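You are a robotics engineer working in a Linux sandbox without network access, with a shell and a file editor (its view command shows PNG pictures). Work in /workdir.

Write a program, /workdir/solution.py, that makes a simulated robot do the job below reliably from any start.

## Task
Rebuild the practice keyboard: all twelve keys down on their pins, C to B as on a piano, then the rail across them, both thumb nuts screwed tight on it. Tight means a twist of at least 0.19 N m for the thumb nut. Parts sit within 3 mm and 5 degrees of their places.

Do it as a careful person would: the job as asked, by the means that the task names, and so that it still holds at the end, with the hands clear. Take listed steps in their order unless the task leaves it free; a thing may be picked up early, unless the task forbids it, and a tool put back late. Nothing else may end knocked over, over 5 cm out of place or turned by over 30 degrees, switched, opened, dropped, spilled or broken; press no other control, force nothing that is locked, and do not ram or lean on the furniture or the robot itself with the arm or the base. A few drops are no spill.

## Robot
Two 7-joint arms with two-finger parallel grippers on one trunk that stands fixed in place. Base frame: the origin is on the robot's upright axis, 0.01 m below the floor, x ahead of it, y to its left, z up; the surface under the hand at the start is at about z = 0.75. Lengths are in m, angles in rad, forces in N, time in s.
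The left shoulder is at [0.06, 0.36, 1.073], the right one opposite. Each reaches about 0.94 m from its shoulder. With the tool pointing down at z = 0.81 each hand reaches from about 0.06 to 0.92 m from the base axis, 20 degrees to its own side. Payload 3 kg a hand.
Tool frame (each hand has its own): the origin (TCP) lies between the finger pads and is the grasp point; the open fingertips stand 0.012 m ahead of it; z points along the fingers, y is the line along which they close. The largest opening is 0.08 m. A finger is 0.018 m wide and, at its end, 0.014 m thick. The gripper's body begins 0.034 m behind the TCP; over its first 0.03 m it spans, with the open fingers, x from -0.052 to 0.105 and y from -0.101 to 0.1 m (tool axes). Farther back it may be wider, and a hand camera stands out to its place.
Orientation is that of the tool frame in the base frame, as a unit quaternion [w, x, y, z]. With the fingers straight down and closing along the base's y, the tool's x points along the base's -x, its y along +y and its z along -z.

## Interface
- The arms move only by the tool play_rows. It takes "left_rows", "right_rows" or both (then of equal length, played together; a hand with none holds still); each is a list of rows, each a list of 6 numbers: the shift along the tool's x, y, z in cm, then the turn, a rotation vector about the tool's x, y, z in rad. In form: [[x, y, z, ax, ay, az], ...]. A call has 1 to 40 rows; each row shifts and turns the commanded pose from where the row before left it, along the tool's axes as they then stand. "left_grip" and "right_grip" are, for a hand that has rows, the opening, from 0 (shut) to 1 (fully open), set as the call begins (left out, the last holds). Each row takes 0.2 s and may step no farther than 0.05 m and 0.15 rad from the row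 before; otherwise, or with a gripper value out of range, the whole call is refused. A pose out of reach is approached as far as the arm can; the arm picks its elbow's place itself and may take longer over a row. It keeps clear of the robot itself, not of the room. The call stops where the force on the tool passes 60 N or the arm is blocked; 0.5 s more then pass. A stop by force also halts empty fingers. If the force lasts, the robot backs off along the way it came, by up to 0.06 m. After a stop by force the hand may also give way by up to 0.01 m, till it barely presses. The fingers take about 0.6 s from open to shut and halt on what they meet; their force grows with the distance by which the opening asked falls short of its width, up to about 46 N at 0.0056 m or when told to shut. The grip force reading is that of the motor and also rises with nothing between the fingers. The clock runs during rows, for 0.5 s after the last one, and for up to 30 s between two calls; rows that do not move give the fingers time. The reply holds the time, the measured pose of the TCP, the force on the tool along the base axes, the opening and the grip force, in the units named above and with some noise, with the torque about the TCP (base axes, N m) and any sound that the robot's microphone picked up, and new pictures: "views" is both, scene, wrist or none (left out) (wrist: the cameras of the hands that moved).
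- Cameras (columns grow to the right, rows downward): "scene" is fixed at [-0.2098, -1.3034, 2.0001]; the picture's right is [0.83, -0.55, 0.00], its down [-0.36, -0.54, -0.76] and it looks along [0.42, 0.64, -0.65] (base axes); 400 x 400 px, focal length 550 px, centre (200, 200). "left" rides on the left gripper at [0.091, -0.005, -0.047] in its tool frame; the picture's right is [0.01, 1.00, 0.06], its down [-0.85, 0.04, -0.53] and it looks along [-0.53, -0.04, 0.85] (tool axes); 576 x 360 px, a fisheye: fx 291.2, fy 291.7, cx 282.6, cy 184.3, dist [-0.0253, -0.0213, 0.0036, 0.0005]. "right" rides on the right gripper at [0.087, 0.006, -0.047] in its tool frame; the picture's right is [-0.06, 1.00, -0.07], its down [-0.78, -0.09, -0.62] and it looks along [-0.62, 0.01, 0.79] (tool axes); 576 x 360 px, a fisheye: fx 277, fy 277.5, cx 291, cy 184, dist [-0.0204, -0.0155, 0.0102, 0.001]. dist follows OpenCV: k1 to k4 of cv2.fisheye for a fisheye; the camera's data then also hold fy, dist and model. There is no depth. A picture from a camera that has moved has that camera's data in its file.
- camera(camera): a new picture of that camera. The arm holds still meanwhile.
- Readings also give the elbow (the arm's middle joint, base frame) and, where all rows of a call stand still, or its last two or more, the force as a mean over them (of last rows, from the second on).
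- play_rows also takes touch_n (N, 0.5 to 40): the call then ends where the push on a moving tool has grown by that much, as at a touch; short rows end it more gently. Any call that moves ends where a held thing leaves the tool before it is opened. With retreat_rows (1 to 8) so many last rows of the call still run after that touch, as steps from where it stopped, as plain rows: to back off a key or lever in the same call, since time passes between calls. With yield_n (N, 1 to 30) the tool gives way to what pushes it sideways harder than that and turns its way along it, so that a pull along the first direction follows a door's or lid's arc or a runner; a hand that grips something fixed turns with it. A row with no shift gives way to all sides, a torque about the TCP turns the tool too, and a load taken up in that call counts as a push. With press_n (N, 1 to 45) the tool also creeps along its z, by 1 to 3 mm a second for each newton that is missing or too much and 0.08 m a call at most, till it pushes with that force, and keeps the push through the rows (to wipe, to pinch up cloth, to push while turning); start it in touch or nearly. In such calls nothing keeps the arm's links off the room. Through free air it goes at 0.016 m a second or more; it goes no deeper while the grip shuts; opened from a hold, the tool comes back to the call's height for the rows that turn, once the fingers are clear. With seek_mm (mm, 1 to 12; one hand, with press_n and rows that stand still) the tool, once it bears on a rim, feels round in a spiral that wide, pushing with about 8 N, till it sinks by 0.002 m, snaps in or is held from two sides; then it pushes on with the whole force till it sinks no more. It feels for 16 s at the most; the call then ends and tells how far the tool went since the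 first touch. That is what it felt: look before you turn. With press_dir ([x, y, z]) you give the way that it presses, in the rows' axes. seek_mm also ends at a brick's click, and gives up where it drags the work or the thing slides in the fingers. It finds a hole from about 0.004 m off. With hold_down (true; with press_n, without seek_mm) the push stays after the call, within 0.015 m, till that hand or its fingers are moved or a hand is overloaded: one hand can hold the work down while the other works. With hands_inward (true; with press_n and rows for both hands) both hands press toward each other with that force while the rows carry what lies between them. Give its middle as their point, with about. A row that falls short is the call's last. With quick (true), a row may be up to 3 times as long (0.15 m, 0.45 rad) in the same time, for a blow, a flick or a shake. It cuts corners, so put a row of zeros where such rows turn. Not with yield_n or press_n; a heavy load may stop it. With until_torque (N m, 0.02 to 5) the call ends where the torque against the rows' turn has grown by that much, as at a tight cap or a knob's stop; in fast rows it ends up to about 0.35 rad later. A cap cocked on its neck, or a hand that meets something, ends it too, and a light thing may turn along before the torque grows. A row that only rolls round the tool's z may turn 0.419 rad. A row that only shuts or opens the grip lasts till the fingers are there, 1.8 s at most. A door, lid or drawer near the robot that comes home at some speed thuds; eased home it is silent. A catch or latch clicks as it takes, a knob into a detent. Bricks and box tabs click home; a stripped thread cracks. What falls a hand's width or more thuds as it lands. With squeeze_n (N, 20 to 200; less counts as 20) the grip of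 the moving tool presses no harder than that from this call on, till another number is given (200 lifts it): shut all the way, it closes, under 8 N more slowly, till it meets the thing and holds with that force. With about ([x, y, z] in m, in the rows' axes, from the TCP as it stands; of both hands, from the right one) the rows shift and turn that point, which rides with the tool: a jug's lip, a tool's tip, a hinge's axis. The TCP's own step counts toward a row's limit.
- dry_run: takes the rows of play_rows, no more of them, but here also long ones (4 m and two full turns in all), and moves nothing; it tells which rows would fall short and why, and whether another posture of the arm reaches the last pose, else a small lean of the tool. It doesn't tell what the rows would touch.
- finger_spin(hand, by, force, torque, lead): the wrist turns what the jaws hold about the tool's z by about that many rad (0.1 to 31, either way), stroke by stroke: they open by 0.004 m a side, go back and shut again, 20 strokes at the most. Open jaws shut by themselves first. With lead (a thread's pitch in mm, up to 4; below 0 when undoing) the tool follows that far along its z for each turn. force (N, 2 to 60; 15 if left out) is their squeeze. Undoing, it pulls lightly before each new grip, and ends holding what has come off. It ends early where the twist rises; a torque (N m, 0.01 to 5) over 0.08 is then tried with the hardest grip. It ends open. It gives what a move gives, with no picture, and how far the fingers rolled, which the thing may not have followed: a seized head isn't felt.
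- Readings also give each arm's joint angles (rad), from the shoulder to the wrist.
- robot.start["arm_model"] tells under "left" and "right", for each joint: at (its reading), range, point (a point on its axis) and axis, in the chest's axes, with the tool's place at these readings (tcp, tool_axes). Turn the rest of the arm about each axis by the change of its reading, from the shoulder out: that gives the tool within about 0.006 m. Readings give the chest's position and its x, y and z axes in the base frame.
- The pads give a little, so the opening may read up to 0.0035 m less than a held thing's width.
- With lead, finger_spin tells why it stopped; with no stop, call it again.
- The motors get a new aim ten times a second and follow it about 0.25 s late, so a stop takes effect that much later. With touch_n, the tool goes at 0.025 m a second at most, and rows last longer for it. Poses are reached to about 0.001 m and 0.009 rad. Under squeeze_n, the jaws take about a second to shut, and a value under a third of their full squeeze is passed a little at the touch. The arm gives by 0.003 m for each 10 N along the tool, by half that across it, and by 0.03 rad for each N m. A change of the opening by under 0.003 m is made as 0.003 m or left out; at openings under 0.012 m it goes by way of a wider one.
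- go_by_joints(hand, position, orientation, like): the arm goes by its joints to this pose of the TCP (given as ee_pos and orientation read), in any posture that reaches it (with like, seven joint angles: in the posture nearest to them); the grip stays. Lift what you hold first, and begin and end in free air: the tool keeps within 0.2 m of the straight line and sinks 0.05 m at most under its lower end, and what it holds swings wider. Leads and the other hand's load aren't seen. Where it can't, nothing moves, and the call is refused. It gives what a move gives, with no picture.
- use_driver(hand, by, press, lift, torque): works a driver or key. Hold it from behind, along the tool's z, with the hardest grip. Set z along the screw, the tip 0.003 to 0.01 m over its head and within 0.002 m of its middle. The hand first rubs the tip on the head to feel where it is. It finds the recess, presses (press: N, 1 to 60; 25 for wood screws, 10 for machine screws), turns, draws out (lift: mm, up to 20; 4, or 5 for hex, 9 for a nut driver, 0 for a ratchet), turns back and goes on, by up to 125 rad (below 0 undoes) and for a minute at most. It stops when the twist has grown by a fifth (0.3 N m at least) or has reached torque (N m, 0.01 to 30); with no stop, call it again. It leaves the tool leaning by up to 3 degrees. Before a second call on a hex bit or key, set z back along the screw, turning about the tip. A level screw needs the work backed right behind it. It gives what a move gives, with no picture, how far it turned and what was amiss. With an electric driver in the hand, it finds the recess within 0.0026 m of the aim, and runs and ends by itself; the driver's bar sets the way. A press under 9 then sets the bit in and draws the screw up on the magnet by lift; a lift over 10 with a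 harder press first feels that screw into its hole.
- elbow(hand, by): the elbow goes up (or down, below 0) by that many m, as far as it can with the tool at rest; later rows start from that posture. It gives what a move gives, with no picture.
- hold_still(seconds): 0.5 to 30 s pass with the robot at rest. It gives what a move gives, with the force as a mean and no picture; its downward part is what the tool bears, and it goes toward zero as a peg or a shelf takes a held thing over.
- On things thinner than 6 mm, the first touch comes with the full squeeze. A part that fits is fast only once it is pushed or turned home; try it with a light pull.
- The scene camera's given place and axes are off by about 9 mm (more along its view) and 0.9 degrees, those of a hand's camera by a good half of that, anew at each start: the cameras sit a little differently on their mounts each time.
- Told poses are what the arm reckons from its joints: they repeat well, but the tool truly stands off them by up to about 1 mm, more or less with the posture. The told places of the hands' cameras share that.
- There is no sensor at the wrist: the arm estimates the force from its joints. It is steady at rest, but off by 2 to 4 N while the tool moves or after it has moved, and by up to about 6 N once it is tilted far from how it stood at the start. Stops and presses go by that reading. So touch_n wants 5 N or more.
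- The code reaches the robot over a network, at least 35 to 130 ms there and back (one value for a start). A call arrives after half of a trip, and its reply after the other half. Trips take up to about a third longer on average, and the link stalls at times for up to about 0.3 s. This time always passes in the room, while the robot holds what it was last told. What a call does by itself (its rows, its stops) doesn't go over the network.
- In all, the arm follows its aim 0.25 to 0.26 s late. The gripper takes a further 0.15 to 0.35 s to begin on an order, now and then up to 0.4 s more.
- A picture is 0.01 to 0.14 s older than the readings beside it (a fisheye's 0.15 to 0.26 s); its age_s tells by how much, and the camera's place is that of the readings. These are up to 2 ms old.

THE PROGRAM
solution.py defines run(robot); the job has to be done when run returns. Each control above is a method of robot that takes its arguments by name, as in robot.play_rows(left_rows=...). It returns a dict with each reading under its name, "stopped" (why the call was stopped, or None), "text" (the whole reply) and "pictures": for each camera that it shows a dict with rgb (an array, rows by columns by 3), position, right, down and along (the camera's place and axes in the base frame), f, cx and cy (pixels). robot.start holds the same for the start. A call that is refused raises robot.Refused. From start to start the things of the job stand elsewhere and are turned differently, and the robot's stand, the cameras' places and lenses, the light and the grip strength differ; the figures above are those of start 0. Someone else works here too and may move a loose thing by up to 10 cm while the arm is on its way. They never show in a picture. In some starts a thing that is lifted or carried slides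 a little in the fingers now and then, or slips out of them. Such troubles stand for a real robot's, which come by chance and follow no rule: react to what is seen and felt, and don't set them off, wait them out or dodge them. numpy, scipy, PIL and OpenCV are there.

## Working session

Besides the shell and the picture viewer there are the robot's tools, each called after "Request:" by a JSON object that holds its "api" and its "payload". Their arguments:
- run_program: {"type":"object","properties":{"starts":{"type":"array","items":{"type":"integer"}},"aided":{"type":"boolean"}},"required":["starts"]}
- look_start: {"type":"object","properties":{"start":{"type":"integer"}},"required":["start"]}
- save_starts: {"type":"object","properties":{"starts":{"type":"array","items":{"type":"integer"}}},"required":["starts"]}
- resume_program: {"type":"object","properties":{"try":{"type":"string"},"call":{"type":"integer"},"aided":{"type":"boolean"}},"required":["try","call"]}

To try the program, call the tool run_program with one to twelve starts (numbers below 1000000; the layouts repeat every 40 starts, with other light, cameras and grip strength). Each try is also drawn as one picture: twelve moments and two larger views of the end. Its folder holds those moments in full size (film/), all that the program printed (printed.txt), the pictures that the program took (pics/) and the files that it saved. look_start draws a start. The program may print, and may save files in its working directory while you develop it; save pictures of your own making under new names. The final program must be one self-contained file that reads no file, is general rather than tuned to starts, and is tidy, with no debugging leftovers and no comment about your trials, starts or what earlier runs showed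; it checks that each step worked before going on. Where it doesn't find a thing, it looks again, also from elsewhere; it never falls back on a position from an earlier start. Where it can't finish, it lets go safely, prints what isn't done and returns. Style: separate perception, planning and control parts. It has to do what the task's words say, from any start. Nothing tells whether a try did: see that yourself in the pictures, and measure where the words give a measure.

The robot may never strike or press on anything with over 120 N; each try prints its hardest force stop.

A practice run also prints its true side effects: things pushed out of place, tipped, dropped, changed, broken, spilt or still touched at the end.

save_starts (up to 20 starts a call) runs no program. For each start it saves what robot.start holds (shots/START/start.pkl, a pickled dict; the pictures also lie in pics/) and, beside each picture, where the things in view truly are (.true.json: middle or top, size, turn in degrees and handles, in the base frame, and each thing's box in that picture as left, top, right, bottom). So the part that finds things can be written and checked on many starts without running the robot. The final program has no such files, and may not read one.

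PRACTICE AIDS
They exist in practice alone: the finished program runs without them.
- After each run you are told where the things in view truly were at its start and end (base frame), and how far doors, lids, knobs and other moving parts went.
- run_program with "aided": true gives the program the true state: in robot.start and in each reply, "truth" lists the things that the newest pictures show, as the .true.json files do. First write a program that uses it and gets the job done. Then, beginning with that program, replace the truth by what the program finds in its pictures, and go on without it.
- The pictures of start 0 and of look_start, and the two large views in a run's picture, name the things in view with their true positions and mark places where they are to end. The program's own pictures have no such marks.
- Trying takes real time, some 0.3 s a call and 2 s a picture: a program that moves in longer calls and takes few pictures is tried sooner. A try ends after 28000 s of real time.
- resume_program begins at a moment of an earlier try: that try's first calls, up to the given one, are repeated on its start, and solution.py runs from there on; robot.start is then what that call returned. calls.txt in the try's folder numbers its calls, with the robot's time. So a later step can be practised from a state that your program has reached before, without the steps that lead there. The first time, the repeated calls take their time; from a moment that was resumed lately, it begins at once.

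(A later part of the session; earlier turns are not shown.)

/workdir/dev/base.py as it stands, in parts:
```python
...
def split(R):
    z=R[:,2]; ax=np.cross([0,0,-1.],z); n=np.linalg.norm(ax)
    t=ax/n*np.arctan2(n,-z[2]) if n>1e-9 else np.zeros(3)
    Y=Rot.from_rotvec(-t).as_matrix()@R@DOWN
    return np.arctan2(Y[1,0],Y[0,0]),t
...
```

View /workdir/runs/034_start345/film.png

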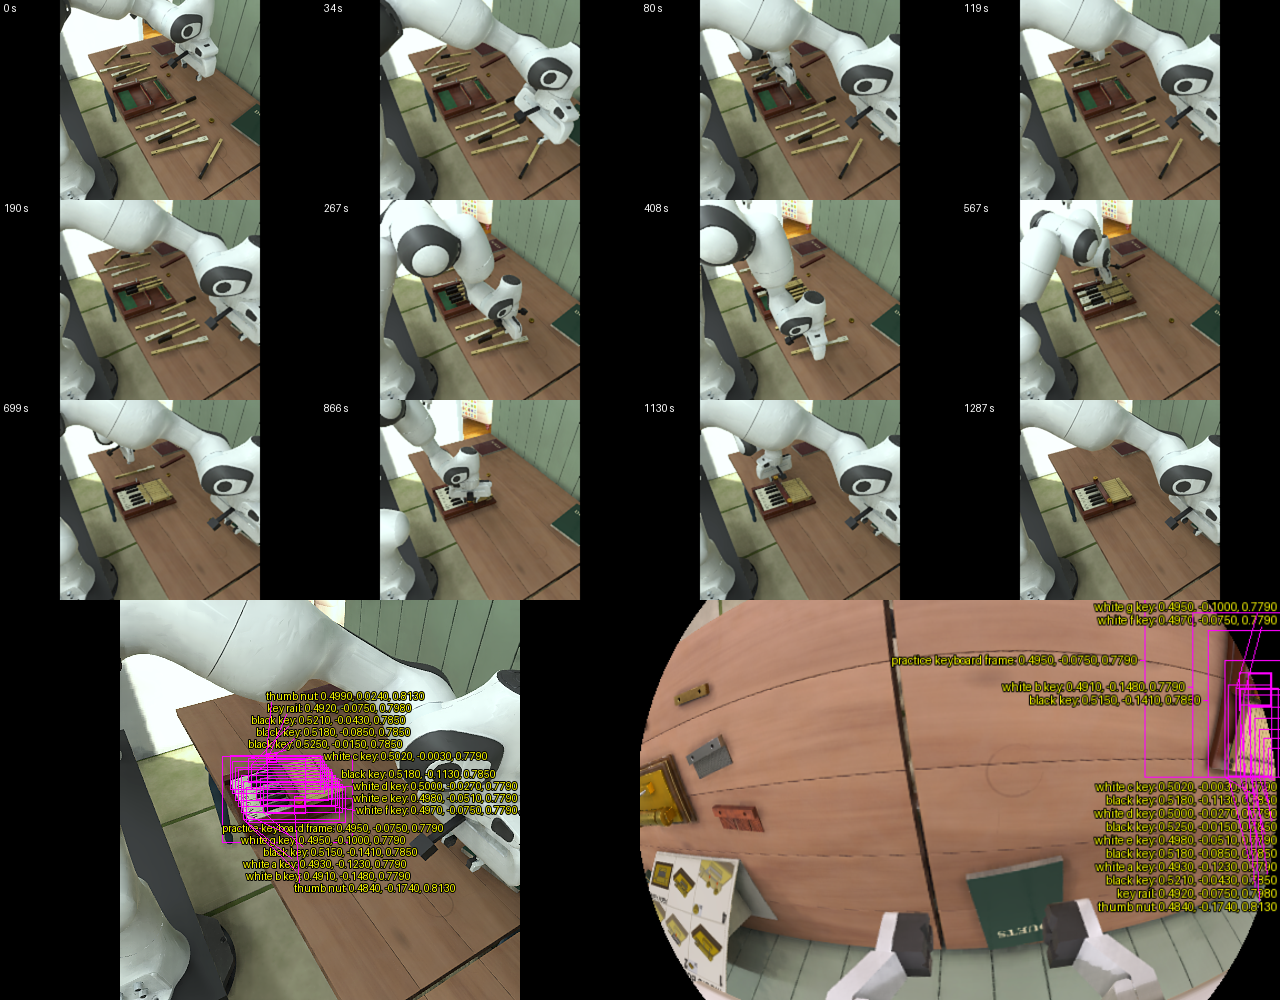

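Request:
{"api": "run_program", "payload": {"starts": [324,333,334,353,355,358,347,340,332,335,336,337]}}

```text
start 324: the program ran to its end; ended at 1219 s after 564 calls; force stops 0; side effects: none; picture: runs/035_start324/film.png
truly, at the start (base frame, m): practice keyboard frame middle [0.668, 0.037, 0.784], turned -83.0 degrees; white c key middle [0.672, -0.319, 0.753], turned 93.0 degrees; black key middle [0.681, -0.106, 0.758], turned -83.0 degrees; white d key middle [0.571, 0.393, 0.753], turned 81.0 degrees; black key middle [0.628, 0.227, 0.758], turned -93.0 degrees; white e key middle [0.654, -0.173, 0.753], turned -78.0 degrees; white f key middle [0.644, 0.184, 0.753], turned -91.0 degrees; black key middle [0.632, 0.5, 0.758], turned 92.0 degrees; white g key middle [0.572, 0.435, 0.753], turned -99.0 degrees; black key middle [0.691, -0.272, 0.758], turned -88.0 degrees; white a key middle [0.702, -0.212, 0.753], turned -79.0 degrees; black key middle [0.652, -0.427, 0.758], turned -106.0 degrees; white b key middle [0.584, 0.284, 0.753], turned -78.0 degrees; key rail middle [0.771, 0.366, 0.752], turned -82.0 degrees; thumb nut middle [0.869, -0.169, 0.753], turned 75.0 degrees; thumb nut middle [0.889, -0.047, 0.753], turned -33.0 degrees
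truly, at the end (base frame, m): practice keyboard frame middle [0.667, 0.036, 0.784], turned -83.0 degrees; white c key middle [0.66, 0.109, 0.784], turned -83.0 degrees; black key middle [0.693, 0.031, 0.79], turned -83.0 degrees; white d key middle [0.663, 0.086, 0.784], turned -83.0 degrees; black key middle [0.689, 0.074, 0.79], turned -83.0 degrees; white e key middle [0.666, 0.061, 0.784], turned -83.0 degrees; white f key middle [0.669, 0.037, 0.784], turned -83.0 degrees; black key middle [0.684, 0.102, 0.79], turned -83.0 degrees; white g key middle [0.671, 0.012, 0.784], turned -83.0 degrees; black key middle [0.697, 0.003, 0.79], turned -83.0 degrees; white a key middle [0.674, -0.012, 0.784], turned -83.0 degrees; black key middle [0.701, -0.025, 0.79], turned -83.0 degrees; white b key middle [0.678, -0.036, 0.784], turned -83.0 degrees; key rail middle [0.664, 0.037, 0.803], turned -83.0 degrees; thumb nut middle [0.652, 0.135, 0.818], turned -43.0 degrees; thumb nut middle [0.676, -0.063, 0.818], turned -68.0 degrees
Setback: stopped in row 4 (right hand): the held thing left the tool
Setback: stopped in row 8 (right hand): the held thing left the tool
Setback: the part is not under the hand
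The keyboard is rebuilt.

start 333: the program ran to its end; ended at 1284 s after 587 calls; force stops 0; side effects: none; picture: runs/035_start333/film.png
truly, at the start (base frame, m): practice keyboard frame middle [0.62, 0.089, 0.773], turned -90.0 degrees; white c key middle [0.531, 0.582, 0.743], turned -77.0 degrees; black key middle [0.857, 0.14, 0.749], turned -22.0 degrees; white d key middle [0.571, -0.188, 0.743], turned 94.0 degrees; black key middle [0.558, 0.315, 0.749], turned -72.0 degrees; white e key middle [0.596, -0.142, 0.743], turned -91.0 degrees; white f key middle [0.58, 0.494, 0.743], turned 106.0 degrees; black key middle [0.587, 0.438, 0.749], turned -83.0 degrees; white g key middle [0.742, 0.339, 0.743], turned 2.0 degrees; black key middle [0.614, -0.242, 0.749], turned -92.0 degrees; white a key middle [0.547, 0.23, 0.743], turned 95.0 degrees; black key middle [0.713, -0.378, 0.749], turned -76.0 degrees; white b key middle [0.564, -0.317, 0.743], turned 88.0 degrees; key rail middle [0.549, 0.366, 0.742], turned -162.0 degrees; thumb nut middle [0.769, -0.122, 0.743], turned 106.0 degrees; thumb nut middle [0.697, -0.064, 0.743], turned 141.0 degrees
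truly, at the end (base frame, m): practice keyboard frame middle [0.618, 0.089, 0.773], turned -90.0 degrees; white c key middle [0.618, 0.158, 0.773], turned -90.0 degrees; black key middle [0.641, 0.081, 0.778], turned -90.0 degrees; white d key middle [0.619, 0.136, 0.773], turned -90.0 degrees; black key middle [0.641, 0.15, 0.778], turned -90.0 degrees; white e key middle [0.619, 0.112, 0.773], turned -90.0 degrees; white f key middle [0.618, 0.089, 0.773], turned -90.0 degrees; black key middle [0.641, 0.122, 0.778], turned -90.0 degrees; white g key middle [0.618, 0.066, 0.773], turned -90.0 degrees; black key middle [0.641, 0.055, 0.778], turned -90.0 degrees; white a key middle [0.619, 0.044, 0.773], turned -90.0 degrees; black key middle [0.64, 0.029, 0.778], turned -91.0 degrees; white b key middle [0.619, 0.021, 0.773], turned -90.0 degrees; key rail middle [0.614, 0.089, 0.79], turned 90.0 degrees; thumb nut middle [0.615, -0.005, 0.805], turned 108.0 degrees; thumb nut middle [0.615, 0.184, 0.805], turned 102.0 degrees
Setback: stopped in row 6 (right hand): the held thing left the tool
The keyboard is rebuilt.

start 334: the program ran to its end; ended at 1128 s after 477 calls; force stops 0; side effects: none; picture: runs/035_start334/film.png
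truly, at the start (base frame, m): practice keyboard frame middle [0.586, -0.134, 0.79], turned -100.0 degrees; white c key middle [0.642, 0.162, 0.758], turned 72.0 degrees; black key middle [0.625, -0.306, 0.764], turned -110.0 degrees; white d key middle [0.494, -0.317, 0.758], turned 79.0 degrees; black key middle [0.646, 0.107, 0.764], turned -103.0 degrees; white e key middle [0.535, -0.475, 0.758], turned 76.0 degrees; white f key middle [0.703, 0.002, 0.758], turned -116.0 degrees; black key middle [0.825, 0.239, 0.764], turned 174.0 degrees; white g key middle [0.507, -0.368, 0.758], turned -101.0 degrees; black key middle [0.611, -0.448, 0.764], turned -101.0 degrees; white a key middle [0.645, 0.229, 0.758], turned 88.0 degrees; black key middle [0.435, -0.527, 0.764], turned -92.0 degrees; white b key middle [0.636, 0.313, 0.758], turned -74.0 degrees; key rail middle [0.862, -0.192, 0.757], turned 93.0 degrees; thumb nut middle [0.505, -0.624, 0.758], turned -17.0 degrees; thumb nut middle [0.36, -0.62, 0.758], turned 112.0 degrees
truly, at the end (base frame, m): practice keyboard frame middle [0.585, -0.134, 0.79], turned -100.0 degrees; white c key middle [0.6, -0.06, 0.79], turned -100.0 degrees; black key middle [0.61, -0.147, 0.796], turned -100.0 degrees; white d key middle [0.595, -0.085, 0.79], turned -100.0 degrees; black key middle [0.617, -0.104, 0.796], turned -100.0 degrees; white e key middle [0.592, -0.11, 0.79], turned -100.0 degrees; white f key middle [0.587, -0.134, 0.79], turned -100.0 degrees; black key middle [0.599, -0.203, 0.796], turned -100.0 degrees; white g key middle [0.583, -0.158, 0.79], turned -100.0 degrees; black key middle [0.605, -0.176, 0.796], turned -100.0 degrees; white a key middle [0.579, -0.183, 0.79], turned -100.0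 degrees; black key middle [0.621, -0.074, 0.796], turned -100.0 degrees; white b key middle [0.574, -0.208, 0.79], turned -100.0 degrees; key rail middle [0.583, -0.133, 0.809], turned 80.0 degrees; thumb nut middle [0.565, -0.234, 0.825], turned 125.0 degrees; thumb nut middle [0.6, -0.033, 0.825], turned 176.0 degrees
Setback: stopped in row 1 (left hand): the held thing left the tool
The keyboard is rebuilt.

start 353: the program ran to its end; ended at 1232 s after 498 calls; force stops 0; side effects: none; picture: runs/035_start353/film.png
truly, at the start (base frame, m): practice keyboard frame middle [0.67, -0.169, 0.781], turned -100.0 degrees; white c key middle [0.565, -0.399, 0.753], turned 78.0 degrees; black key middle [0.599, -0.307, 0.758], turned -104.0 degrees; white d key middle [0.652, 0.139, 0.753], turned -104.0 degrees; black key middle [0.692, 0.034, 0.758], turned -110.0 degrees; white e key middle [0.683, -0.023, 0.753], turned -108.0 degrees; white f key middle [0.55, -0.347, 0.753], turned -105.0 degrees; black key middle [0.721, 0.187, 0.758], turned -102.0 degrees; white g key middle [0.708, 0.267, 0.753], turned 57.0 degrees; black key middle [0.516, -0.46, 0.758], turned -106.0 degrees; white a key middle [0.653, 0.095, 0.753], turned 80.0 degrees; black key middle [0.516, -0.648, 0.758], turned -66.0 degrees; white b key middle [0.563, -0.554, 0.753], turned 81.0 degrees; key rail middle [0.881, 0.075, 0.752], turned -86.0 degrees; thumb nut middle [0.767, -0.464, 0.753], turned -128.0 degrees; thumb nut middle [0.82, -0.308, 0.753], turned 56.0 degrees
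truly, at the end (base frame, m): practice keyboard frame middle [0.668, -0.17, 0.781], turned -99.0 degrees; white c key middle [0.68, -0.105, 0.781], turned -99.0 degrees; black key middle [0.694, -0.143, 0.786], turned -100.0 degrees; white d key middle [0.676, -0.127, 0.781], turned -100.0 degrees; black key middle [0.7, -0.118, 0.786], turned -99.0 degrees; white e key middle [0.673, -0.148, 0.781], turned -100.0 degrees; white f key middle [0.67, -0.17, 0.781], turned -100.0 degrees; black key middle [0.685, -0.206, 0.786], turned -100.0 degrees; white g key middle [0.665, -0.192, 0.781], turned -99.0 degrees; black key middle [0.681, -0.23, 0.786], turned -100.0 degrees; white a key middle [0.663, -0.213, 0.781], turned -100.0 degrees; black key middle [0.688, -0.181, 0.786], turned -100.0 degrees; white b key middle [0.659, -0.234, 0.781], turned -100.0 degrees; key rail middle [0.666, -0.169, 0.798], turned -99.0 degrees; thumb nut middle [0.651, -0.257, 0.812], turned -11.0 degrees; thumb nut middle [0.68, -0.082, 0.812], turned 32.0 degrees
Setback: stopped in row 5 (right hand): the held thing left the tool
The keyboard is rebuilt.

start 355: the program ran to its end; ended at 1038 s after 470 calls; force stops 0; side effects: none; picture: runs/035_start355/film.png
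truly, at the start (base frame, m): practice keyboard frame middle [0.566, -0.052, 0.787], turned -102.0 degrees; white c key middle [0.546, 0.291, 0.755], turned -95.0 degrees; black key middle [0.488, -0.178, 0.761], turned -102.0 degrees; white d key middle [0.533, -0.234, 0.755], turned -91.0 degrees; black key middle [0.541, 0.194, 0.761], turned -93.0 degrees; white e key middle [0.583, 0.241, 0.755], turned -93.0 degrees; white f key middle [0.556, 0.405, 0.755], turned -87.0 degrees; black key middle [0.592, 0.343, 0.761], turned -93.0 degrees; white g key middle [0.482, -0.387, 0.755], turned -89.0 degrees; black key middle [0.507, -0.519, 0.761], turned 55.0 degrees; white a key middle [0.498, -0.288, 0.755], turned -91.0 degrees; black key middle [0.555, -0.338, 0.761], turned -85.0 degrees; white b key middle [0.56, 0.469, 0.755], turned 100.0 degrees; key rail middle [0.513, 0.153, 0.754], turned -8.0 degrees; thumb nut middle [0.734, -0.248, 0.755], turned -66.0 degrees; thumb nut middle [0.718, -0.328, 0.755], turned 76.0 degrees
truly, at the end (base frame, m): practice keyboard frame middle [0.565, -0.052, 0.787], turned -102.0 degrees; white c key middle [0.583, 0.021, 0.787], turned -102.0 degrees; black key middle [0.575, -0.122, 0.793], turned -102.0 degrees; white d key middle [0.576, -0.004, 0.787], turned -102.0 degrees; black key middle [0.583, -0.095, 0.793], turned -102.0 degrees; white e key middle [0.572, -0.028, 0.787], turned -102.0 degrees; white f key middle [0.566, -0.052, 0.787], turned -102.0 degrees; black key middle [0.604, 0.006, 0.793], turned -103.0 degrees; white g key middle [0.561, -0.077, 0.787], turned -102.0 degrees; black key middle [0.596, -0.023, 0.793], turned -102.0 degrees; white a key middle [0.555, -0.101, 0.787],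 turned -102.0 degrees; black key middle [0.587, -0.066, 0.793], turned -102.0 degrees; white b key middle [0.551, -0.126, 0.787], turned -103.0 degrees; key rail middle [0.562, -0.052, 0.807], turned -102.0 degrees; thumb nut middle [0.584, 0.049, 0.823], turned 122.0 degrees; thumb nut middle [0.54, -0.151, 0.823], turned 86.0 degrees
Setback: stopped in row 7 (left hand): the held thing left the tool
The keyboard is rebuilt.

start 358: the program ran to its end; ended at 1293 s after 691 calls; force stops 0; side effects: none; picture: runs/035_start358/film.png
truly, at the start (base frame, m): practice keyboard frame middle [0.427, -0.049, 0.774], turned -88.0 degrees; white c key middle [0.418, 0.206, 0.742], turned 93.0 degrees; black key middle [0.42, -0.225, 0.748], turned -93.0 degrees; white d key middle [0.686, 0.085, 0.742], turned -177.0 degrees; black key middle [0.475, 0.146, 0.748], turned -88.0 degrees; white e key middle [0.407, -0.26, 0.742], turned -91.0 degrees; white f key middle [0.462, -0.313, 0.742], turned -90.0 degrees; black key middle [0.396, 0.29, 0.748], turned 79.0 degrees; white g key middle [0.407, 0.107, 0.742], turned -90.0 degrees; black key middle [0.452, -0.38, 0.748], turned -70.0 degrees; white a key middle [0.449, 0.445, 0.742], turned -70.0 degrees; black key middle [0.461, -0.532, 0.748], turned -86.0 degrees; white b key middle [0.392, 0.358, 0.742], turned -86.0 degrees; key rail middle [0.42, -0.475, 0.741], turned 16.0 degrees; thumb nut middle [0.737, -0.276, 0.742], turned -38.0 degrees; thumb nut middle [0.612, -0.451, 0.742], turned 147.0 degrees
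truly, at the end (base frame, m): practice keyboard frame middle [0.426, -0.05, 0.774], turned -89.0 degrees; white c key middle [0.426, 0.026, 0.774], turned -88.0 degrees; black key middle [0.453, -0.087, 0.78], turned -89.0 degrees; white d key middle [0.426, 0.001, 0.774], turned -89.0 degrees; black key middle [0.452, -0.116, 0.78], turned -89.0 degrees; white e key middle [0.427, -0.024, 0.774], turned -89.0 degrees; white f key middle [0.427, -0.05, 0.774], turned -89.0 degrees; black key middle [0.45, 0.017, 0.78], turned -89.0 degrees; white g key middle [0.428, -0.075, 0.774], turned -89.0 degrees; black key middle [0.451, -0.058, 0.78], turned -89.0 degrees; white a key middle [0.428, -0.1, 0.774], turned -89.0 degrees; black key middle [0.45, -0.014, 0.78], turned -89.0 degrees; white b key middle [0.428, -0.126, 0.774], turned -89.0 degrees; key rail middle [0.422, -0.05, 0.794], turned 91.0 degrees; thumb nut middle [0.737, -0.276, 0.742], turned -38.0 degrees; thumb nut middle [0.425, -0.153, 0.81], turned -51.0 degrees
Setback: stopped in row 7 (left hand): the held thing left the tool
Setback: the part is not under the hand
Setback: the part is not under the hand
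Setback: the part is not under the hand
Setback: the part is not under the hand
Setback: the part is not under the hand
Setback: the part is not under the hand
Setback: the part is not under the hand
Setback: the part is not under the hand
Setback: the part is not under the hand
Setback: the part is not under the hand
Setback: the part is not under the hand
Setback: the part is not under the hand
Setback: the part is not under the hand
Setback: the part is not under the hand
Not done: the left thumb nut is not on

start 347: the program ran to its end; ended at 1097 s after 490 calls; force stops 0; side effects: none; picture: runs/035_start347/film.png
truly, at the start (base frame, m): practice keyboard frame middle [0.598, -0.063, 0.767], turned -99.0 degrees; white c key middle [0.499, 0.091, 0.738], turned -80.0 degrees; black key middle [0.559, -0.224, 0.743], turned -89.0 degrees; white d key middle [0.51, 0.199, 0.738], turned -91.0 degrees; black key middle [0.476, 0.162, 0.743], turned -90.0 degrees; white e key middle [0.528, -0.272, 0.738], turned -79.0 degrees; white f key middle [0.574, -0.325, 0.738], turned 88.0 degrees; black key middle [0.525, 0.32, 0.743], turned -108.0 degrees; white g key middle [0.604, -0.519, 0.738], turned 75.0 degrees; black key middle [0.635, -0.39, 0.743], turned -77.0 degrees; white a key middle [0.541, 0.276, 0.738], turned 76.0 degrees; black key middle [0.497, -0.452, 0.743], turned -98.0 degrees; white b key middle [0.694, 0.267, 0.738], turned 173.0 degrees; key rail middle [0.46, 0.426, 0.737], turned -33.0 degrees; thumb nut middle [0.773, -0.204, 0.738], turned -141.0 degrees; thumb nut middle [0.807, -0.123, 0.738], turned 64.0 degrees
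truly, at the end (base frame, m): practice keyboard frame middle [0.595, -0.063, 0.767], turned -99.0 degrees; white c key middle [0.607, 0.003, 0.767], turned -99.0 degrees; black key middle [0.612, -0.1, 0.772], turned -99.0 degrees; white d key middle [0.603, -0.019, 0.767], turned -99.0 degrees; black key middle [0.617, -0.075, 0.772], turned -99.0 degrees; white e key middle [0.6, -0.041, 0.767], turned -99.0 degrees; white f key middle [0.597, -0.063, 0.767], turned -99.0 degrees; black key middle [0.609, -0.126, 0.772], turned -99.0 degrees; white g key middle [0.592, -0.086, 0.767], turned -99.0 degrees; black key middle [0.626, -0.009, 0.772], turned -99.0 degrees; white a key middle [0.59, -0.108, 0.767], turned -99.0 degrees; black key middle [0.622, -0.036, 0.772], turned -99.0 degrees; white b key middle [0.586, -0.13, 0.767], turned -99.0 degrees; key rail middle [0.592, -0.063, 0.784], turned -99.0 degrees; thumb nut middle [0.578, -0.154, 0.798], turned -38.0 degrees; thumb nut middle [0.606, 0.028, 0.798], turned 74.0 degrees
The keyboard is rebuilt.

start 340: the program ran to its end; ended at 1147 s after 487 calls; force stops 0; side effects: none; picture: runs/035_start340/film.png
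truly, at the start (base frame, m): practice keyboard frame middle [0.588, 0.024, 0.786], turned -89.0 degrees; white c key middle [0.559, 0.321, 0.754], turned -79.0 degrees; black key middle [0.556, -0.143, 0.76], turned -83.0 degrees; white d key middle [0.636, -0.351, 0.754], turned -91.0 degrees; black key middle [0.551, 0.213, 0.76], turned -81.0 degrees; white e key middle [0.574, 0.426, 0.754], turned 90.0 degrees; white f key middle [0.597, -0.178, 0.754], turned -85.0 degrees; black key middle [0.474, 0.534, 0.76], turned 113.0 degrees; white g key middle [0.541, 0.262, 0.754], turned -82.0 degrees; black key middle [0.709, -0.463, 0.76], turned -80.0 degrees; white a key middle [0.584, 0.173, 0.754], turned 94.0 degrees; black key middle [0.623, -0.4, 0.76], turned -83.0 degrees; white b key middle [0.655, -0.271, 0.754], turned -85.0 degrees; key rail middle [0.474, 0.371, 0.753], turned -171.0 degrees; thumb nut middle [0.792, 0.093, 0.754], turned -31.0 degrees; thumb nut middle [0.832, -0.069, 0.754], turned 92.0 degrees
truly, at the end (base frame, m): practice keyboard frame middle [0.583, 0.025, 0.786], turned -88.0 degrees; white c key middle [0.582, 0.099, 0.786], turned -88.0 degrees; black key middle [0.608, 0.017, 0.791], turned -89.0 degrees; white d key middle [0.583, 0.074, 0.786], turned -89.0 degrees; black key middle [0.607, 0.06, 0.791], turned -88.0 degrees; white e key middle [0.583, 0.049, 0.786], turned -88.0 degrees; white f key middle [0.584, 0.025, 0.786], turned -88.0 degrees; black key middle [0.607, 0.089, 0.791], turned -88.0 degrees; white g key middle [0.584, 0.0, 0.786], turned -88.0 degrees; black key middle [0.609, -0.04, 0.791], turned -89.0 degrees; white a key middle [0.585, -0.025, 0.786], turned -89.0 degrees; black key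 middle [0.609, -0.012, 0.791], turned -89.0 degrees; white b key middle [0.586, -0.049, 0.786], turned -89.0 degrees; key rail middle [0.58, 0.025, 0.804], turned -88.0 degrees; thumb nut middle [0.577, 0.125, 0.82], turned 47.0 degrees; thumb nut middle [0.582, -0.076, 0.82], turned 33.0 degrees
The keyboard is rebuilt.

start 332: the program ran to its end; ended at 1099 s after 476 calls; force stops 0; side effects: none; picture: runs/035_start332/film.png
truly, at the start (base frame, m): practice keyboard frame middle [0.496, -0.021, 0.782], turned -87.0 degrees; white c key middle [0.605, 0.422, 0.754], turned 87.0 degrees; black key middle [0.459, -0.173, 0.759], turned -93.0 degrees; white d key middle [0.553, -0.38, 0.754], turned -80.0 degrees; black key middle [0.598, 0.139, 0.759], turned -84.0 degrees; white e key middle [0.525, -0.216, 0.754], turned -89.0 degrees; white f key middle [0.529, 0.23, 0.754], turned -95.0 degrees; black key middle [0.465, 0.337, 0.759], turned -87.0 degrees; white g key middle [0.864, 0.026, 0.754], turned 31.0 degrees; black key middle [0.5, -0.302, 0.759], turned -91.0 degrees; white a key middle [0.493, 0.298, 0.754], turned 94.0 degrees; black key middle [0.542, -0.485, 0.759], turned -50.0 degrees; white b key middle [0.489, -0.264, 0.754], turned -93.0 degrees; key rail middle [0.71, 0.278, 0.753], turned -84.0 degrees; thumb nut middle [0.689, -0.241, 0.754], turned 2.0 degrees; thumb nut middle [0.79, -0.217, 0.754], turned -123.0 degrees
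truly, at the end (base frame, m): practice keyboard frame middle [0.494, -0.021, 0.782], turned -87.0 degrees; white c key middle [0.49, 0.046, 0.782], turned -87.0 degrees; black key middle [0.519, -0.053, 0.788], turned -87.0 degrees; white d key middle [0.493, 0.024, 0.782], turned -87.0 degrees; black key middle [0.514, 0.038, 0.788], turned -87.0 degrees; white e key middle [0.494, 0.002, 0.782], turned -87.0 degrees; white f key middle [0.495, -0.021, 0.782], turned -87.0 degrees; black key middle [0.516, 0.011, 0.788], turned -87.0 degrees; white g key middle [0.497, -0.043, 0.782], turned -87.0 degrees; black key middle [0.52, -0.078, 0.788], turned -87.0 degrees; white a key middle [0.498, -0.065, 0.782], turned -87.0 degrees; black key middle [0.516, -0.028, 0.788], turned -87.0 degrees; white b key middle [0.499, -0.088, 0.782], turned -87.0 degrees; key rail middle [0.491, -0.021, 0.799], turned -87.0 degrees; thumb nut middle [0.496, -0.112, 0.814], turned 40.0 degrees; thumb nut middle [0.486, 0.07, 0.814], turned 48.0 degrees
Setback: stopped in row 6 (left hand): the held thing left the tool
The keyboard is rebuilt.

start 335: the program ran to its end; ended at 1064 s after 460 calls; force stops 0; side effects: none; picture: runs/035_start335/film.png
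truly, at the start (base frame, m): practice keyboard frame middle [0.504, -0.115, 0.783], turned -106.0 degrees; white c key middle [0.523, 0.109, 0.755], turned -83.0 degrees; black key middle [0.457, -0.253, 0.76], turned -107.0 degrees; white d key middle [0.496, -0.381, 0.755], turned -87.0 degrees; black key middle [0.578, 0.07, 0.76], turned -89.0 degrees; white e key middle [0.479, -0.327, 0.755], turned -97.0 degrees; white f key middle [0.514, 0.201, 0.755], turned 70.0 degrees; black key middle [0.622, 0.238, 0.76], turned -104.0 degrees; white g key middle [0.556, 0.298, 0.755], turned -96.0 degrees; black key middle [0.473, -0.437, 0.76], turned -85.0 degrees; white a key middle [0.499, -0.492, 0.755], turned -97.0 degrees; black key middle [0.448, -0.637, 0.76], turned 47.0 degrees; white b key middle [0.775, -0.087, 0.755], turned 177.0 degrees; key rail middle [0.49, 0.028, 0.754], turned 168.0 degrees; thumb nut middle [0.67, -0.136, 0.755], turned 31.0 degrees; thumb nut middle [0.744, -0.291, 0.755], turned 98.0 degrees
truly, at the end (base frame, m): practice keyboard frame middle [0.5, -0.114, 0.783], turned -106.0 degrees; white c key middle [0.52, -0.052, 0.783], turned -106.0 degrees; black key middle [0.513, -0.153, 0.788], turned -106.0 degrees; white d key middle [0.513, -0.073, 0.783], turned -106.0 degrees; black key middle [0.529, -0.092, 0.788], turned -106.0 degrees; white e key middle [0.508, -0.094, 0.783], turned -106.0 degrees; white f key middle [0.502, -0.115, 0.783], turned -106.0 degrees; black key middle [0.506, -0.176, 0.788], turned -106.0 degrees; white g key middle [0.495, -0.136, 0.783], turned -106.0 degrees; black key middle [0.519, -0.128, 0.788], turned -106.0 degrees; white a key middle [0.489, -0.157, 0.783], turned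 -106.0 degrees; black key middle [0.536, -0.066, 0.788], turned -106.0 degrees; white b key middle [0.484, -0.178, 0.783], turned -106.0 degrees; key rail middle [0.498, -0.114, 0.799], turned -106.0 degrees; thumb nut middle [0.522, -0.028, 0.813], turned -62.0 degrees; thumb nut middle [0.473, -0.199, 0.813], turned 96.0 degrees
Setback: the part is not under the hand
The keyboard is rebuilt.

start 336: the program ran to its end; ended at 1172 s after 473 calls; force stops 0; side effects: none; picture: runs/035_start336/film.png
truly, at the start (base frame, m): practice keyboard frame middle [0.544, 0.098, 0.783], turned -91.0 degrees; white c key middle [0.571, 0.4, 0.752], turned -81.0 degrees; black key middle [0.5, -0.047, 0.758], turned -95.0 degrees; white d key middle [0.728, 0.17, 0.752], turned -170.0 degrees; black key middle [0.524, 0.323, 0.758], turned -87.0 degrees; white e key middle [0.45, 0.549, 0.752], turned -60.0 degrees; white f key middle [0.481, 0.453, 0.752], turned -70.0 degrees; black key middle [0.67, 0.568, 0.758], turned -160.0 degrees; white g key middle [0.518, 0.261, 0.752], turned -100.0 degrees; black key middle [0.606, -0.19, 0.758], turned -80.0 degrees; white a key middle [0.542, -0.248, 0.752], turned -86.0 degrees; black key middle [0.553, -0.372, 0.758], turned -85.0 degrees; white b key middle [0.526, -0.091, 0.752], turned -84.0 degrees; key rail middle [0.535, -0.151, 0.751], turned -162.0 degrees; thumb nut middle [0.729, -0.015, 0.752], turned -134.0 degrees; thumb nut middle [0.744, -0.192, 0.752], turned 109.0 degrees
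truly, at the end (base frame, m): practice keyboard frame middle [0.543, 0.096, 0.783], turned -91.0 degrees; white c key middle [0.545, 0.168, 0.783], turned -91.0 degrees; black key middle [0.567, 0.087, 0.788], turned -91.0 degrees; white d key middle [0.545, 0.145, 0.783], turned -91.0 degrees; black key middle [0.567, 0.158, 0.788], turned -90.0 degrees; white e key middle [0.544, 0.121, 0.783], turned -91.0 degrees; white f key middle [0.544, 0.097, 0.783], turned -91.0 degrees; black key middle [0.567, 0.13, 0.788], turned -91.0 degrees; white g key middle [0.544, 0.072, 0.783], turned -91.0 degrees; black key middle [0.566, 0.033, 0.788], turned -91.0 degrees; white a key middle [0.543, 0.049, 0.783], turned -91.0 degrees; black key middle [0.567, 0.06, 0.788], turned -91.0 degrees; white b key middle [0.544, 0.025, 0.783], turned -91.0 degrees; key rail middle [0.54, 0.096, 0.801], turned -91.0 degrees; thumb nut middle [0.541, 0.194, 0.816], turned -40.0 degrees; thumb nut middle [0.539, -0.002, 0.816], turned 160.0 degrees
The keyboard is rebuilt.

start 337: the program ran to its end; ended at 1110 s after 470 calls; force stops 0; side effects: none; picture: runs/035_start337/film.png
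truly, at the start (base frame, m): practice keyboard frame middle [0.564, -0.077, 0.773], turned -103.0 degrees; white c key middle [0.624, 0.219, 0.744], turned -109.0 degrees; black key middle [0.585, -0.248, 0.749], turned -103.0 degrees; white d key middle [0.493, -0.37, 0.744], turned -91.0 degrees; black key middle [0.544, 0.131, 0.749], turned -87.0 degrees; white e key middle [0.535, 0.071, 0.744], turned -100.0 degrees; white f key middle [0.612, 0.177, 0.744], turned -102.0 degrees; black key middle [0.671, 0.261, 0.749], turned -99.0 degrees; white g key middle [0.609, 0.333, 0.744], turned -108.0 degrees; black key middle [0.486, -0.412, 0.749], turned -93.0 degrees; white a key middle [0.503, -0.289, 0.744], turned 76.0 degrees; black key middle [0.395, -0.555, 0.749], turned -61.0 degrees; white b key middle [0.42, -0.444, 0.744], turned -96.0 degrees; key rail middle [0.774, 0.102, 0.743], turned -106.0 degrees; thumb nut middle [0.673, -0.437, 0.744], turned -132.0 degrees; thumb nut middle [0.678, -0.308, 0.744], turned -16.0 degrees
truly, at the end (base frame, m): practice keyboard frame middle [0.562, -0.077, 0.773], turned -102.0 degrees; white c key middle [0.579, -0.011, 0.773], turned -103.0 degrees; black key middle [0.591, -0.051, 0.778], turned -102.0 degrees; white d key middle [0.572, -0.033, 0.773], turned -103.0 degrees; black key middle [0.598, -0.025, 0.778], turned -102.0 degrees; white e key middle [0.569, -0.056, 0.773], turned -102.0 degrees; white f key middle [0.564, -0.077, 0.773], turned -102.0 degrees; black key middle [0.572, -0.139, 0.778], turned -103.0 degrees; white g key middle [0.559, -0.099, 0.773], turned -102.0 degrees; black key middle [0.583, -0.09, 0.778], turned -102.0 degrees; white a key middle [0.554, -0.121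, 0.773], turned -103.0 degrees; black key middle [0.577, -0.115, 0.778], turned -102.0 degrees; white b key middle [0.549, -0.143, 0.773], turned -102.0 degrees; key rail middle [0.559, -0.077, 0.79], turned -103.0 degrees; thumb nut middle [0.579, 0.013, 0.804], turned 55.0 degrees; thumb nut middle [0.54, -0.166, 0.804], turned 39.0 degrees
Setback: the part is not under the hand
The keyboard is rebuilt.
```

```bash
cd /workdir && ls runs/035_start358/pics | grep png | tail -24 | tr '\n' ' '; cat dev/mont.py; python - <<'E'
import sys,glob,cv2,numpy as np
F=sorted(glob.glob('runs/035_start358/pics/*.png'),key=lambda f:int(f.split('/')[-1].split('_')[0]))[-6:]
ims=[cv2.imread(f) for f in F]
for im,f in zip(ims,F): cv2.putText(im,f.split('/')[-1],(5,15),0,0.5,(0,255,255),1)
cv2.imwrite('v/m.png',np.vstack([np.hstack(ims[i:i+2]) for i in (0,2,4)]))
E
cat src/e_bench.py
```

```text
695_right.png 697_right.png 699_right.png 701_right.png 703_right.png 706_right.png 709_right.png 712_right.png 714_right.png 716_right.png 719_right.png 721_right.png 723_right.png 726_right.png 729_right.png 732_right.png 734_right.png 736_right.png 738_right.png 740_right.png 742_right.png 744_right.png 746_right.png 749_right.png import sys,pickle,cv2,numpy as np
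def mont(ims,cols=2,scale=1.5,out='/workdir/v/m.png',labels=None,rot=False):
    L=[]
    for i,im in enumerate(ims):
        im=np.ascontiguousarray(im[::-1,::-1] if rot else im)
        if im.ndim==2: im=np.dstack([im]*3)
        im=cv2.resize(np.clip(im,0,255).astype(np.uint8),None,fx=scale,fy=scale,interpolation=cv2.INTER_CUBIC if scale>=1 else cv2.INTER_AREA)
        if labels: cv2.putText(im,str(labels[i]),(4,16),0,0.55,(255,255,0),1,cv2.LINE_AA)
        L.append(im)
    h=max(i.shape[0] for i in L);w=max(i.shape[1] for i in L)
    M=np.zeros((h*((len(L)+cols-1)//cols),w*cols,3),np.uint8)
    for i,im in enumerate(L): M[i//cols*h:i//cols*h+im.shape[0],i%cols*w:i%cols*w+im.shape[1]]=im
    cv2.imwrite(out,M[...,::-1])
if __name__=='__main__':
    P=pickle.load(open(sys.argv[1],'rb'))
    idx=[int(a) for a in sys.argv[4:]]
    mont([P[i]['rgb'] for i in idx],int(sys.argv[2]),float(sys.argv[3]),labels=[f"{i} {P[i].get('tag','')}" for i in idx],rot=True)
# ======================================================================================
# Perception: what is known of the bench
# ======================================================================================

@dataclass(frozen=True)
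class Seat:
    """Where a part belongs on the frame, from how high above that it may be let go, and how high it may rest."""
    name: str
    kind: str
    position: tuple
    peg_tip: float
    highest_release: float
    highest_rest: float = 4


KEY_SEATS = [Seat(f'key {k + 1} ({kind})', kind, (PIN_XS[k], BALANCE_Y, KEY_BED), PIN_TIP, 15.5)
             for k, kind in enumerate(KEY_ORDER)]
RAIL_SEATS = [Seat('the rail', 'rail', (0, STUD_Y, RAIL_BED), STUD_TIP, 14)]
NUT_SEATS = [Seat(f'the {name} thumb nut', 'nut', (-side * STUD_X, STUD_Y, NUT_BED), STUD_TIP, 0, 10)
             for name, side in SIDES.items()]
STAGES = [KEY_SEATS, RAIL_SEATS, NUT_SEATS]

NOMINAL_TABLE = 745.0
PERCHES = (18, 45)
WOBBLE = even_slack(0.3, 0.001)
SEATED = slack(0.4, 0.7, 0.3, 0.002, 0.01, 0.007)


class Bench:
    """The table's height, the frame, the parts that lie loose and those that are fitted."""

    def __init__(self):
        self.table = NOMINAL_TABLE
        self.frame = None
        self.likeness = None
        self.loose = []
        self.fitted = {}
        self.free_table = np.zeros((0, 2))

    @property
    def surveyed(self):
        return len(self.free_table) > 0

    def bodies(self, *without):
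        return [body for body in [self.frame, *self.fitted.values(), *self.loose] if body not in without]

    def obstacles(self, *without):
        return joined(body.boxes for body in self.bodies(*without))

    def seat_pose(self, seat):
        return self.frame.pose @ shift(*np.array(seat.position) * self.frame.scale)

    def empty_seats(self):
        return [seat for stage in STAGES for seat in stage if seat not in self.fitted]

    def open_seats(self):
        """The empty seats of the first stage that is not complete."""
        for stage in STAGES:
            seats = [seat for seat in stage if seat not in self.fitted]
            if seats:
                return seats
        return []

    def missing(self):
        """The families of the parts that are neither fitted nor known to lie somewhere."""
        wanted = [Body(kind=seat.kind).family for seat in self.empty_seats()]
        for part in self.loose:
            wanted.remove(part.family)
        return wanted

    def calibrate(self, felts, views):
        """Fits the frame's pose and size, the table's height and the cameras' mounts together."""
        views = views_of(views, felts)
        slacks = {felts: slack(20, 20, 15, about_z=0.1, scale=0.06)}
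        for view in views:
            slacks.update({view.mount: even_slack(6, 0.012), view.wobble: WOBBLE})
        fit = Fit(views, [felts], slacks)
        fit.run(25, 15, 8, 4)
        felts.kind = 'frame'
        traces = fit.run(2, 1, 1)
        log('calibrated', place(felts.pose), felts.scale, np.array([support([t], felts)[0] for t in traces]))  #dbg
        agreed = support(traces, felts)[0] > 0.65
        if agreed:
            self.frame, self.table = felts, felts.pose[2, 3]
        else:
            for view in views:
                view.mount.pose = pose()
        return agreed

    def find_parts(self, views, guess=guess_parts, lift=0):
        """Adds those of the missing parts that the views show about this high above the table."""
        for part in detect_parts(views, guess, self.table, lift, self.frame.scale, self.bodies(), self.missing()):
            log('  found', lift, part.kind, round(part.roll, 1), place(part.pose), round(part.pose[2, 1], 2), round(part.merit, 2))  #dbg
            if part.family in self.missing() and length(part.point() - self.frame.point()) < 750:
                self.loose.append(part)
        self.read_letters(views)

    def review(self, views, thorough):
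        """Checks the loose parts and looks for missing ones; if thorough, also on their pegs and on other things."""
        self.follow_loose(views)
        self.find_parts(views)
        if not thorough:
            return
        for seat in self.open_seats():
            part = Body(self.seat_pose(seat), self.frame.scale, seat.kind)
            if part.family in self.missing() and self.height_over_seat(seat, views, 0.7) < seat.highest_rest:
                self.fitted[seat] = part
        for lift, guess in list(itertools.product((0, *PERCHES), (guess_parts, guess_tumbled_keys)))[1:]:
            if self.missing():
                self.find_parts(views, guess, lift)

    def nut_suspects(self, views, trusted):
        """Forgets the nuts that are not trusted; returns the spots where missing nuts may lie."""
        spots = [part.point() for part in self.loose if part.kind == 'nut' and part not in trusted]
        self.loose = [part for part in self.loose if part.kind != 'nut' or part in trusted]
        if 'nut' in self.missing():
            spots += [spot for lift in (0, *PERCHES) for spot in brassy_spots(views, self.table + lift)[:4]]
        taken = [body.point() for body in self.bodies() if body.kind == 'nut']
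        return [spot for k, spot in enumerate(spots)
                if all(length((spot - other)[:2]) > 18 for other in taken + spots[:k])]

    def find_nut(self, spot, views):
        """Adds the nut that close pictures show at a spot, on the table or else on other things."""
        for z, height_play in ((self.table, 0), (spot[2], 15)):
            nut = nut_as_it_lies(views, np.append(spot[:2], z), self.frame.scale, height_play, self.bodies())
            if nut:
                self.loose.append(nut)
                return

    def read_letters(self, views):
        for key in self.loose:
            if key.family == 'white' and not key.roll:
                key.reading = key.reading + sum(read_letter(view, key, self.obstacles(key)) for view in views)

    def name_keys(self):
        """Gives the loose white keys the letters that fit best; returns the keys still in doubt."""
        keys = [part for part in self.loose if part.family == 'white']
        letters = [LETTERS.index(seat.kind) for seat in KEY_SEATS if seat.kind in LETTERS and seat not in self.fitted]
        scores = np.array([key.reading[letters] for key in keys]).reshape(len(keys), len(letters))
        rows, columns = linear_sum_assignment(scores, maximize=True)
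        doubtful = []
        for row, column in zip(rows, columns):
            keys[row].kind = LETTERS[letters[column]]
            otherwise = scores.copy()
            otherwise[row, column] = -100
            lead = scores[rows, columns].sum() - otherwise[linear_sum_assignment(otherwise, maximize=True)].sum()
            if lead < 0.15 and not keys[row].roll:
                doubtful.append(keys[row])
        return doubtful

    def confirm(self, part, views):
        """Refines a loose part's pose. True if the views bear it out, False if not, None if they do not show it."""
        trial = part.moved_to(part.pose)
        share, count = support(Fit(views, [trial], {trial: LYING}, self.bodies(part)).run(4, 2, 1), trial)
        log('  follow', part.kind, round(share, 2), count, place(trial.pose) - place(part.pose))  #dbg
        if count < 0.35 * len(part.shape.edges):
            return None
        if share > 0.65:
            part.pose = at_height(trial.pose, part.pose[2, 3])
        return bool(share > 0.65)

    def follow_loose(self, views):
        """Refines the loose parts that the views show, and forgets those that are no longer there."""
        for part in list(self.loose):
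            witnesses = views_of(views, part)
            if witnesses and self.confirm(part, witnesses) is False:
                self.loose.remove(part)

    def follow_frame(self, views, held=None, reach=4):
        """Fits the frame with all that is on it. Returns how well it fits; zero if it is not where it was."""
        before = self.frame.pose
        riders = list(self.fitted.values())
        slacks = {self.frame: slack(3, 3, 0.3, 0.001, 0.001, 0.02), **{part: SEATED for part in riders}}
        self.settle_frame(before)
        traces = Fit(views, list(slacks), slacks, self.loose + [held] * bool(held),
                     {part: self.frame for part in riders}).run(reach, reach / 2, reach / 4, 0.7)
        share, count = support(traces, self.frame, *riders)
        log('  frame', np.round([share, count, *support(traces, self.frame)], 2), place(inverse(before) @ self.frame.pose), 1e3 * turn_vector(inverse(before) @ self.frame.pose))  #dbg
        found = share > 0.55 and count > 40 and support(traces, self.frame)[0] > 0.35
        self.settle_frame(self.frame.pose if found else before)
        return share * found

    def refind_frame(self, view, held):
        """Follows the frame in a picture from above, also if it was moved; tells whether it was found."""
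        share = self.follow_frame([view], held)
        if share < 0.85:
            nearby = self.frame.pose
            self.settle_frame(recognise(view, self.likeness, nearby))
            if self.follow_frame([view], held, 9) and self.follow_frame([view], held) > share:
                return True
            self.settle_frame(nearby)
        return share > 0

    def height_over_seat(self, seat, views, least_share=0.5):
        """How far the higher end of a part stands above its seat; infinite if it is not seen on its pegs."""
        seated = Body(self.seat_pose(seat), self.frame.scale, seat.kind)
        freedom = {'nut': slack(0.3, 0.3, 2), 'rail': slack(0.4, 0.4, 2, 0.003, 0.02, 0.004)}.get(
            seat.kind, slack(0.4, 0.7, 2, 0.02, 0.01, 0.007))
        others, results = self.bodies(self.fitted.get(seat)), []
        for lift in (0, 4, 8, 13):
            trial = seated.moved_to(shift(z=lift) @ seated.pose)
            share, count = support(Fit(views, [trial], {trial: freedom}, others).run(2.5, 1.5, 0.7), trial)
            points = seated.shape.edges[:, 0]
            moved = transform(trial.matrix, points) - transform(seated.matrix, points)
            if share > least_share and count > 0.4 * len(points) and length(moved.mean(0)[:2]) < 2.5:
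                results.append((share - lift / 200, moved[:, 2].max()))
        log('  height', seat.name, np.array(results).ravel())  #dbg
        return max(results)[1] if results else np.inf

    def settle_frame(self, rough):
        """Sets the frame level on the table, with the fitted parts squarely in their seats."""
        self.frame.pose = shift(*place(rough)[:2], self.table) @ turn(z=heading(rough))
        for seat, part in self.fitted.items():
            part.pose = self.seat_pose(seat)

    def bare_under(self, boxes):
        """Tells whether the table under these boxes is free of things that are not of the job."""
        grid = [(x, y, 0) for x in np.linspace(-1, 1, 7) for y in np.linspace(-1, 1, 7)]
        covered = np.concatenate([transform(solid, grid) for solid in boxes])[:, :2]
        return KDTree(self.free_table).query(covered)[0].max() < 13

    def map_free_table(self, views):
        """Notes the spots between the things of the job where no other thing covers the table."""
        extremes = corners(self.obstacles())[:, :2]
        hull = cv2.convexHull(extremes.astype(np.float32))
        grid = itertools.product(*(np.arange(low, high, 15.0) for low, high in zip(extremes.min(0), extremes.max(0))))
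        spots = np.array([(x, y, self.table) for x, y in grid if cv2.pointPolygonTest(hull, (x, y), False) > 0])
        votes = np.zeros(len(spots))
        for view in views:
            seen = view.shows(spots, [grown(self.obstacles(), 6)]) & (unit(view.eye - spots)[:, 2] > 0.7)
            if seen.sum() > 50:
                shades = view.shades_at(spots[seen])
                shades -= np.median(shades, 0)
                votes[seen] += np.where((np.ptp(shades, axis=1) < 0.3) & (abs(shades[:, 1]) < 0.4), 1, -1)
        self.free_table = spots[votes >= 0, :2]
```

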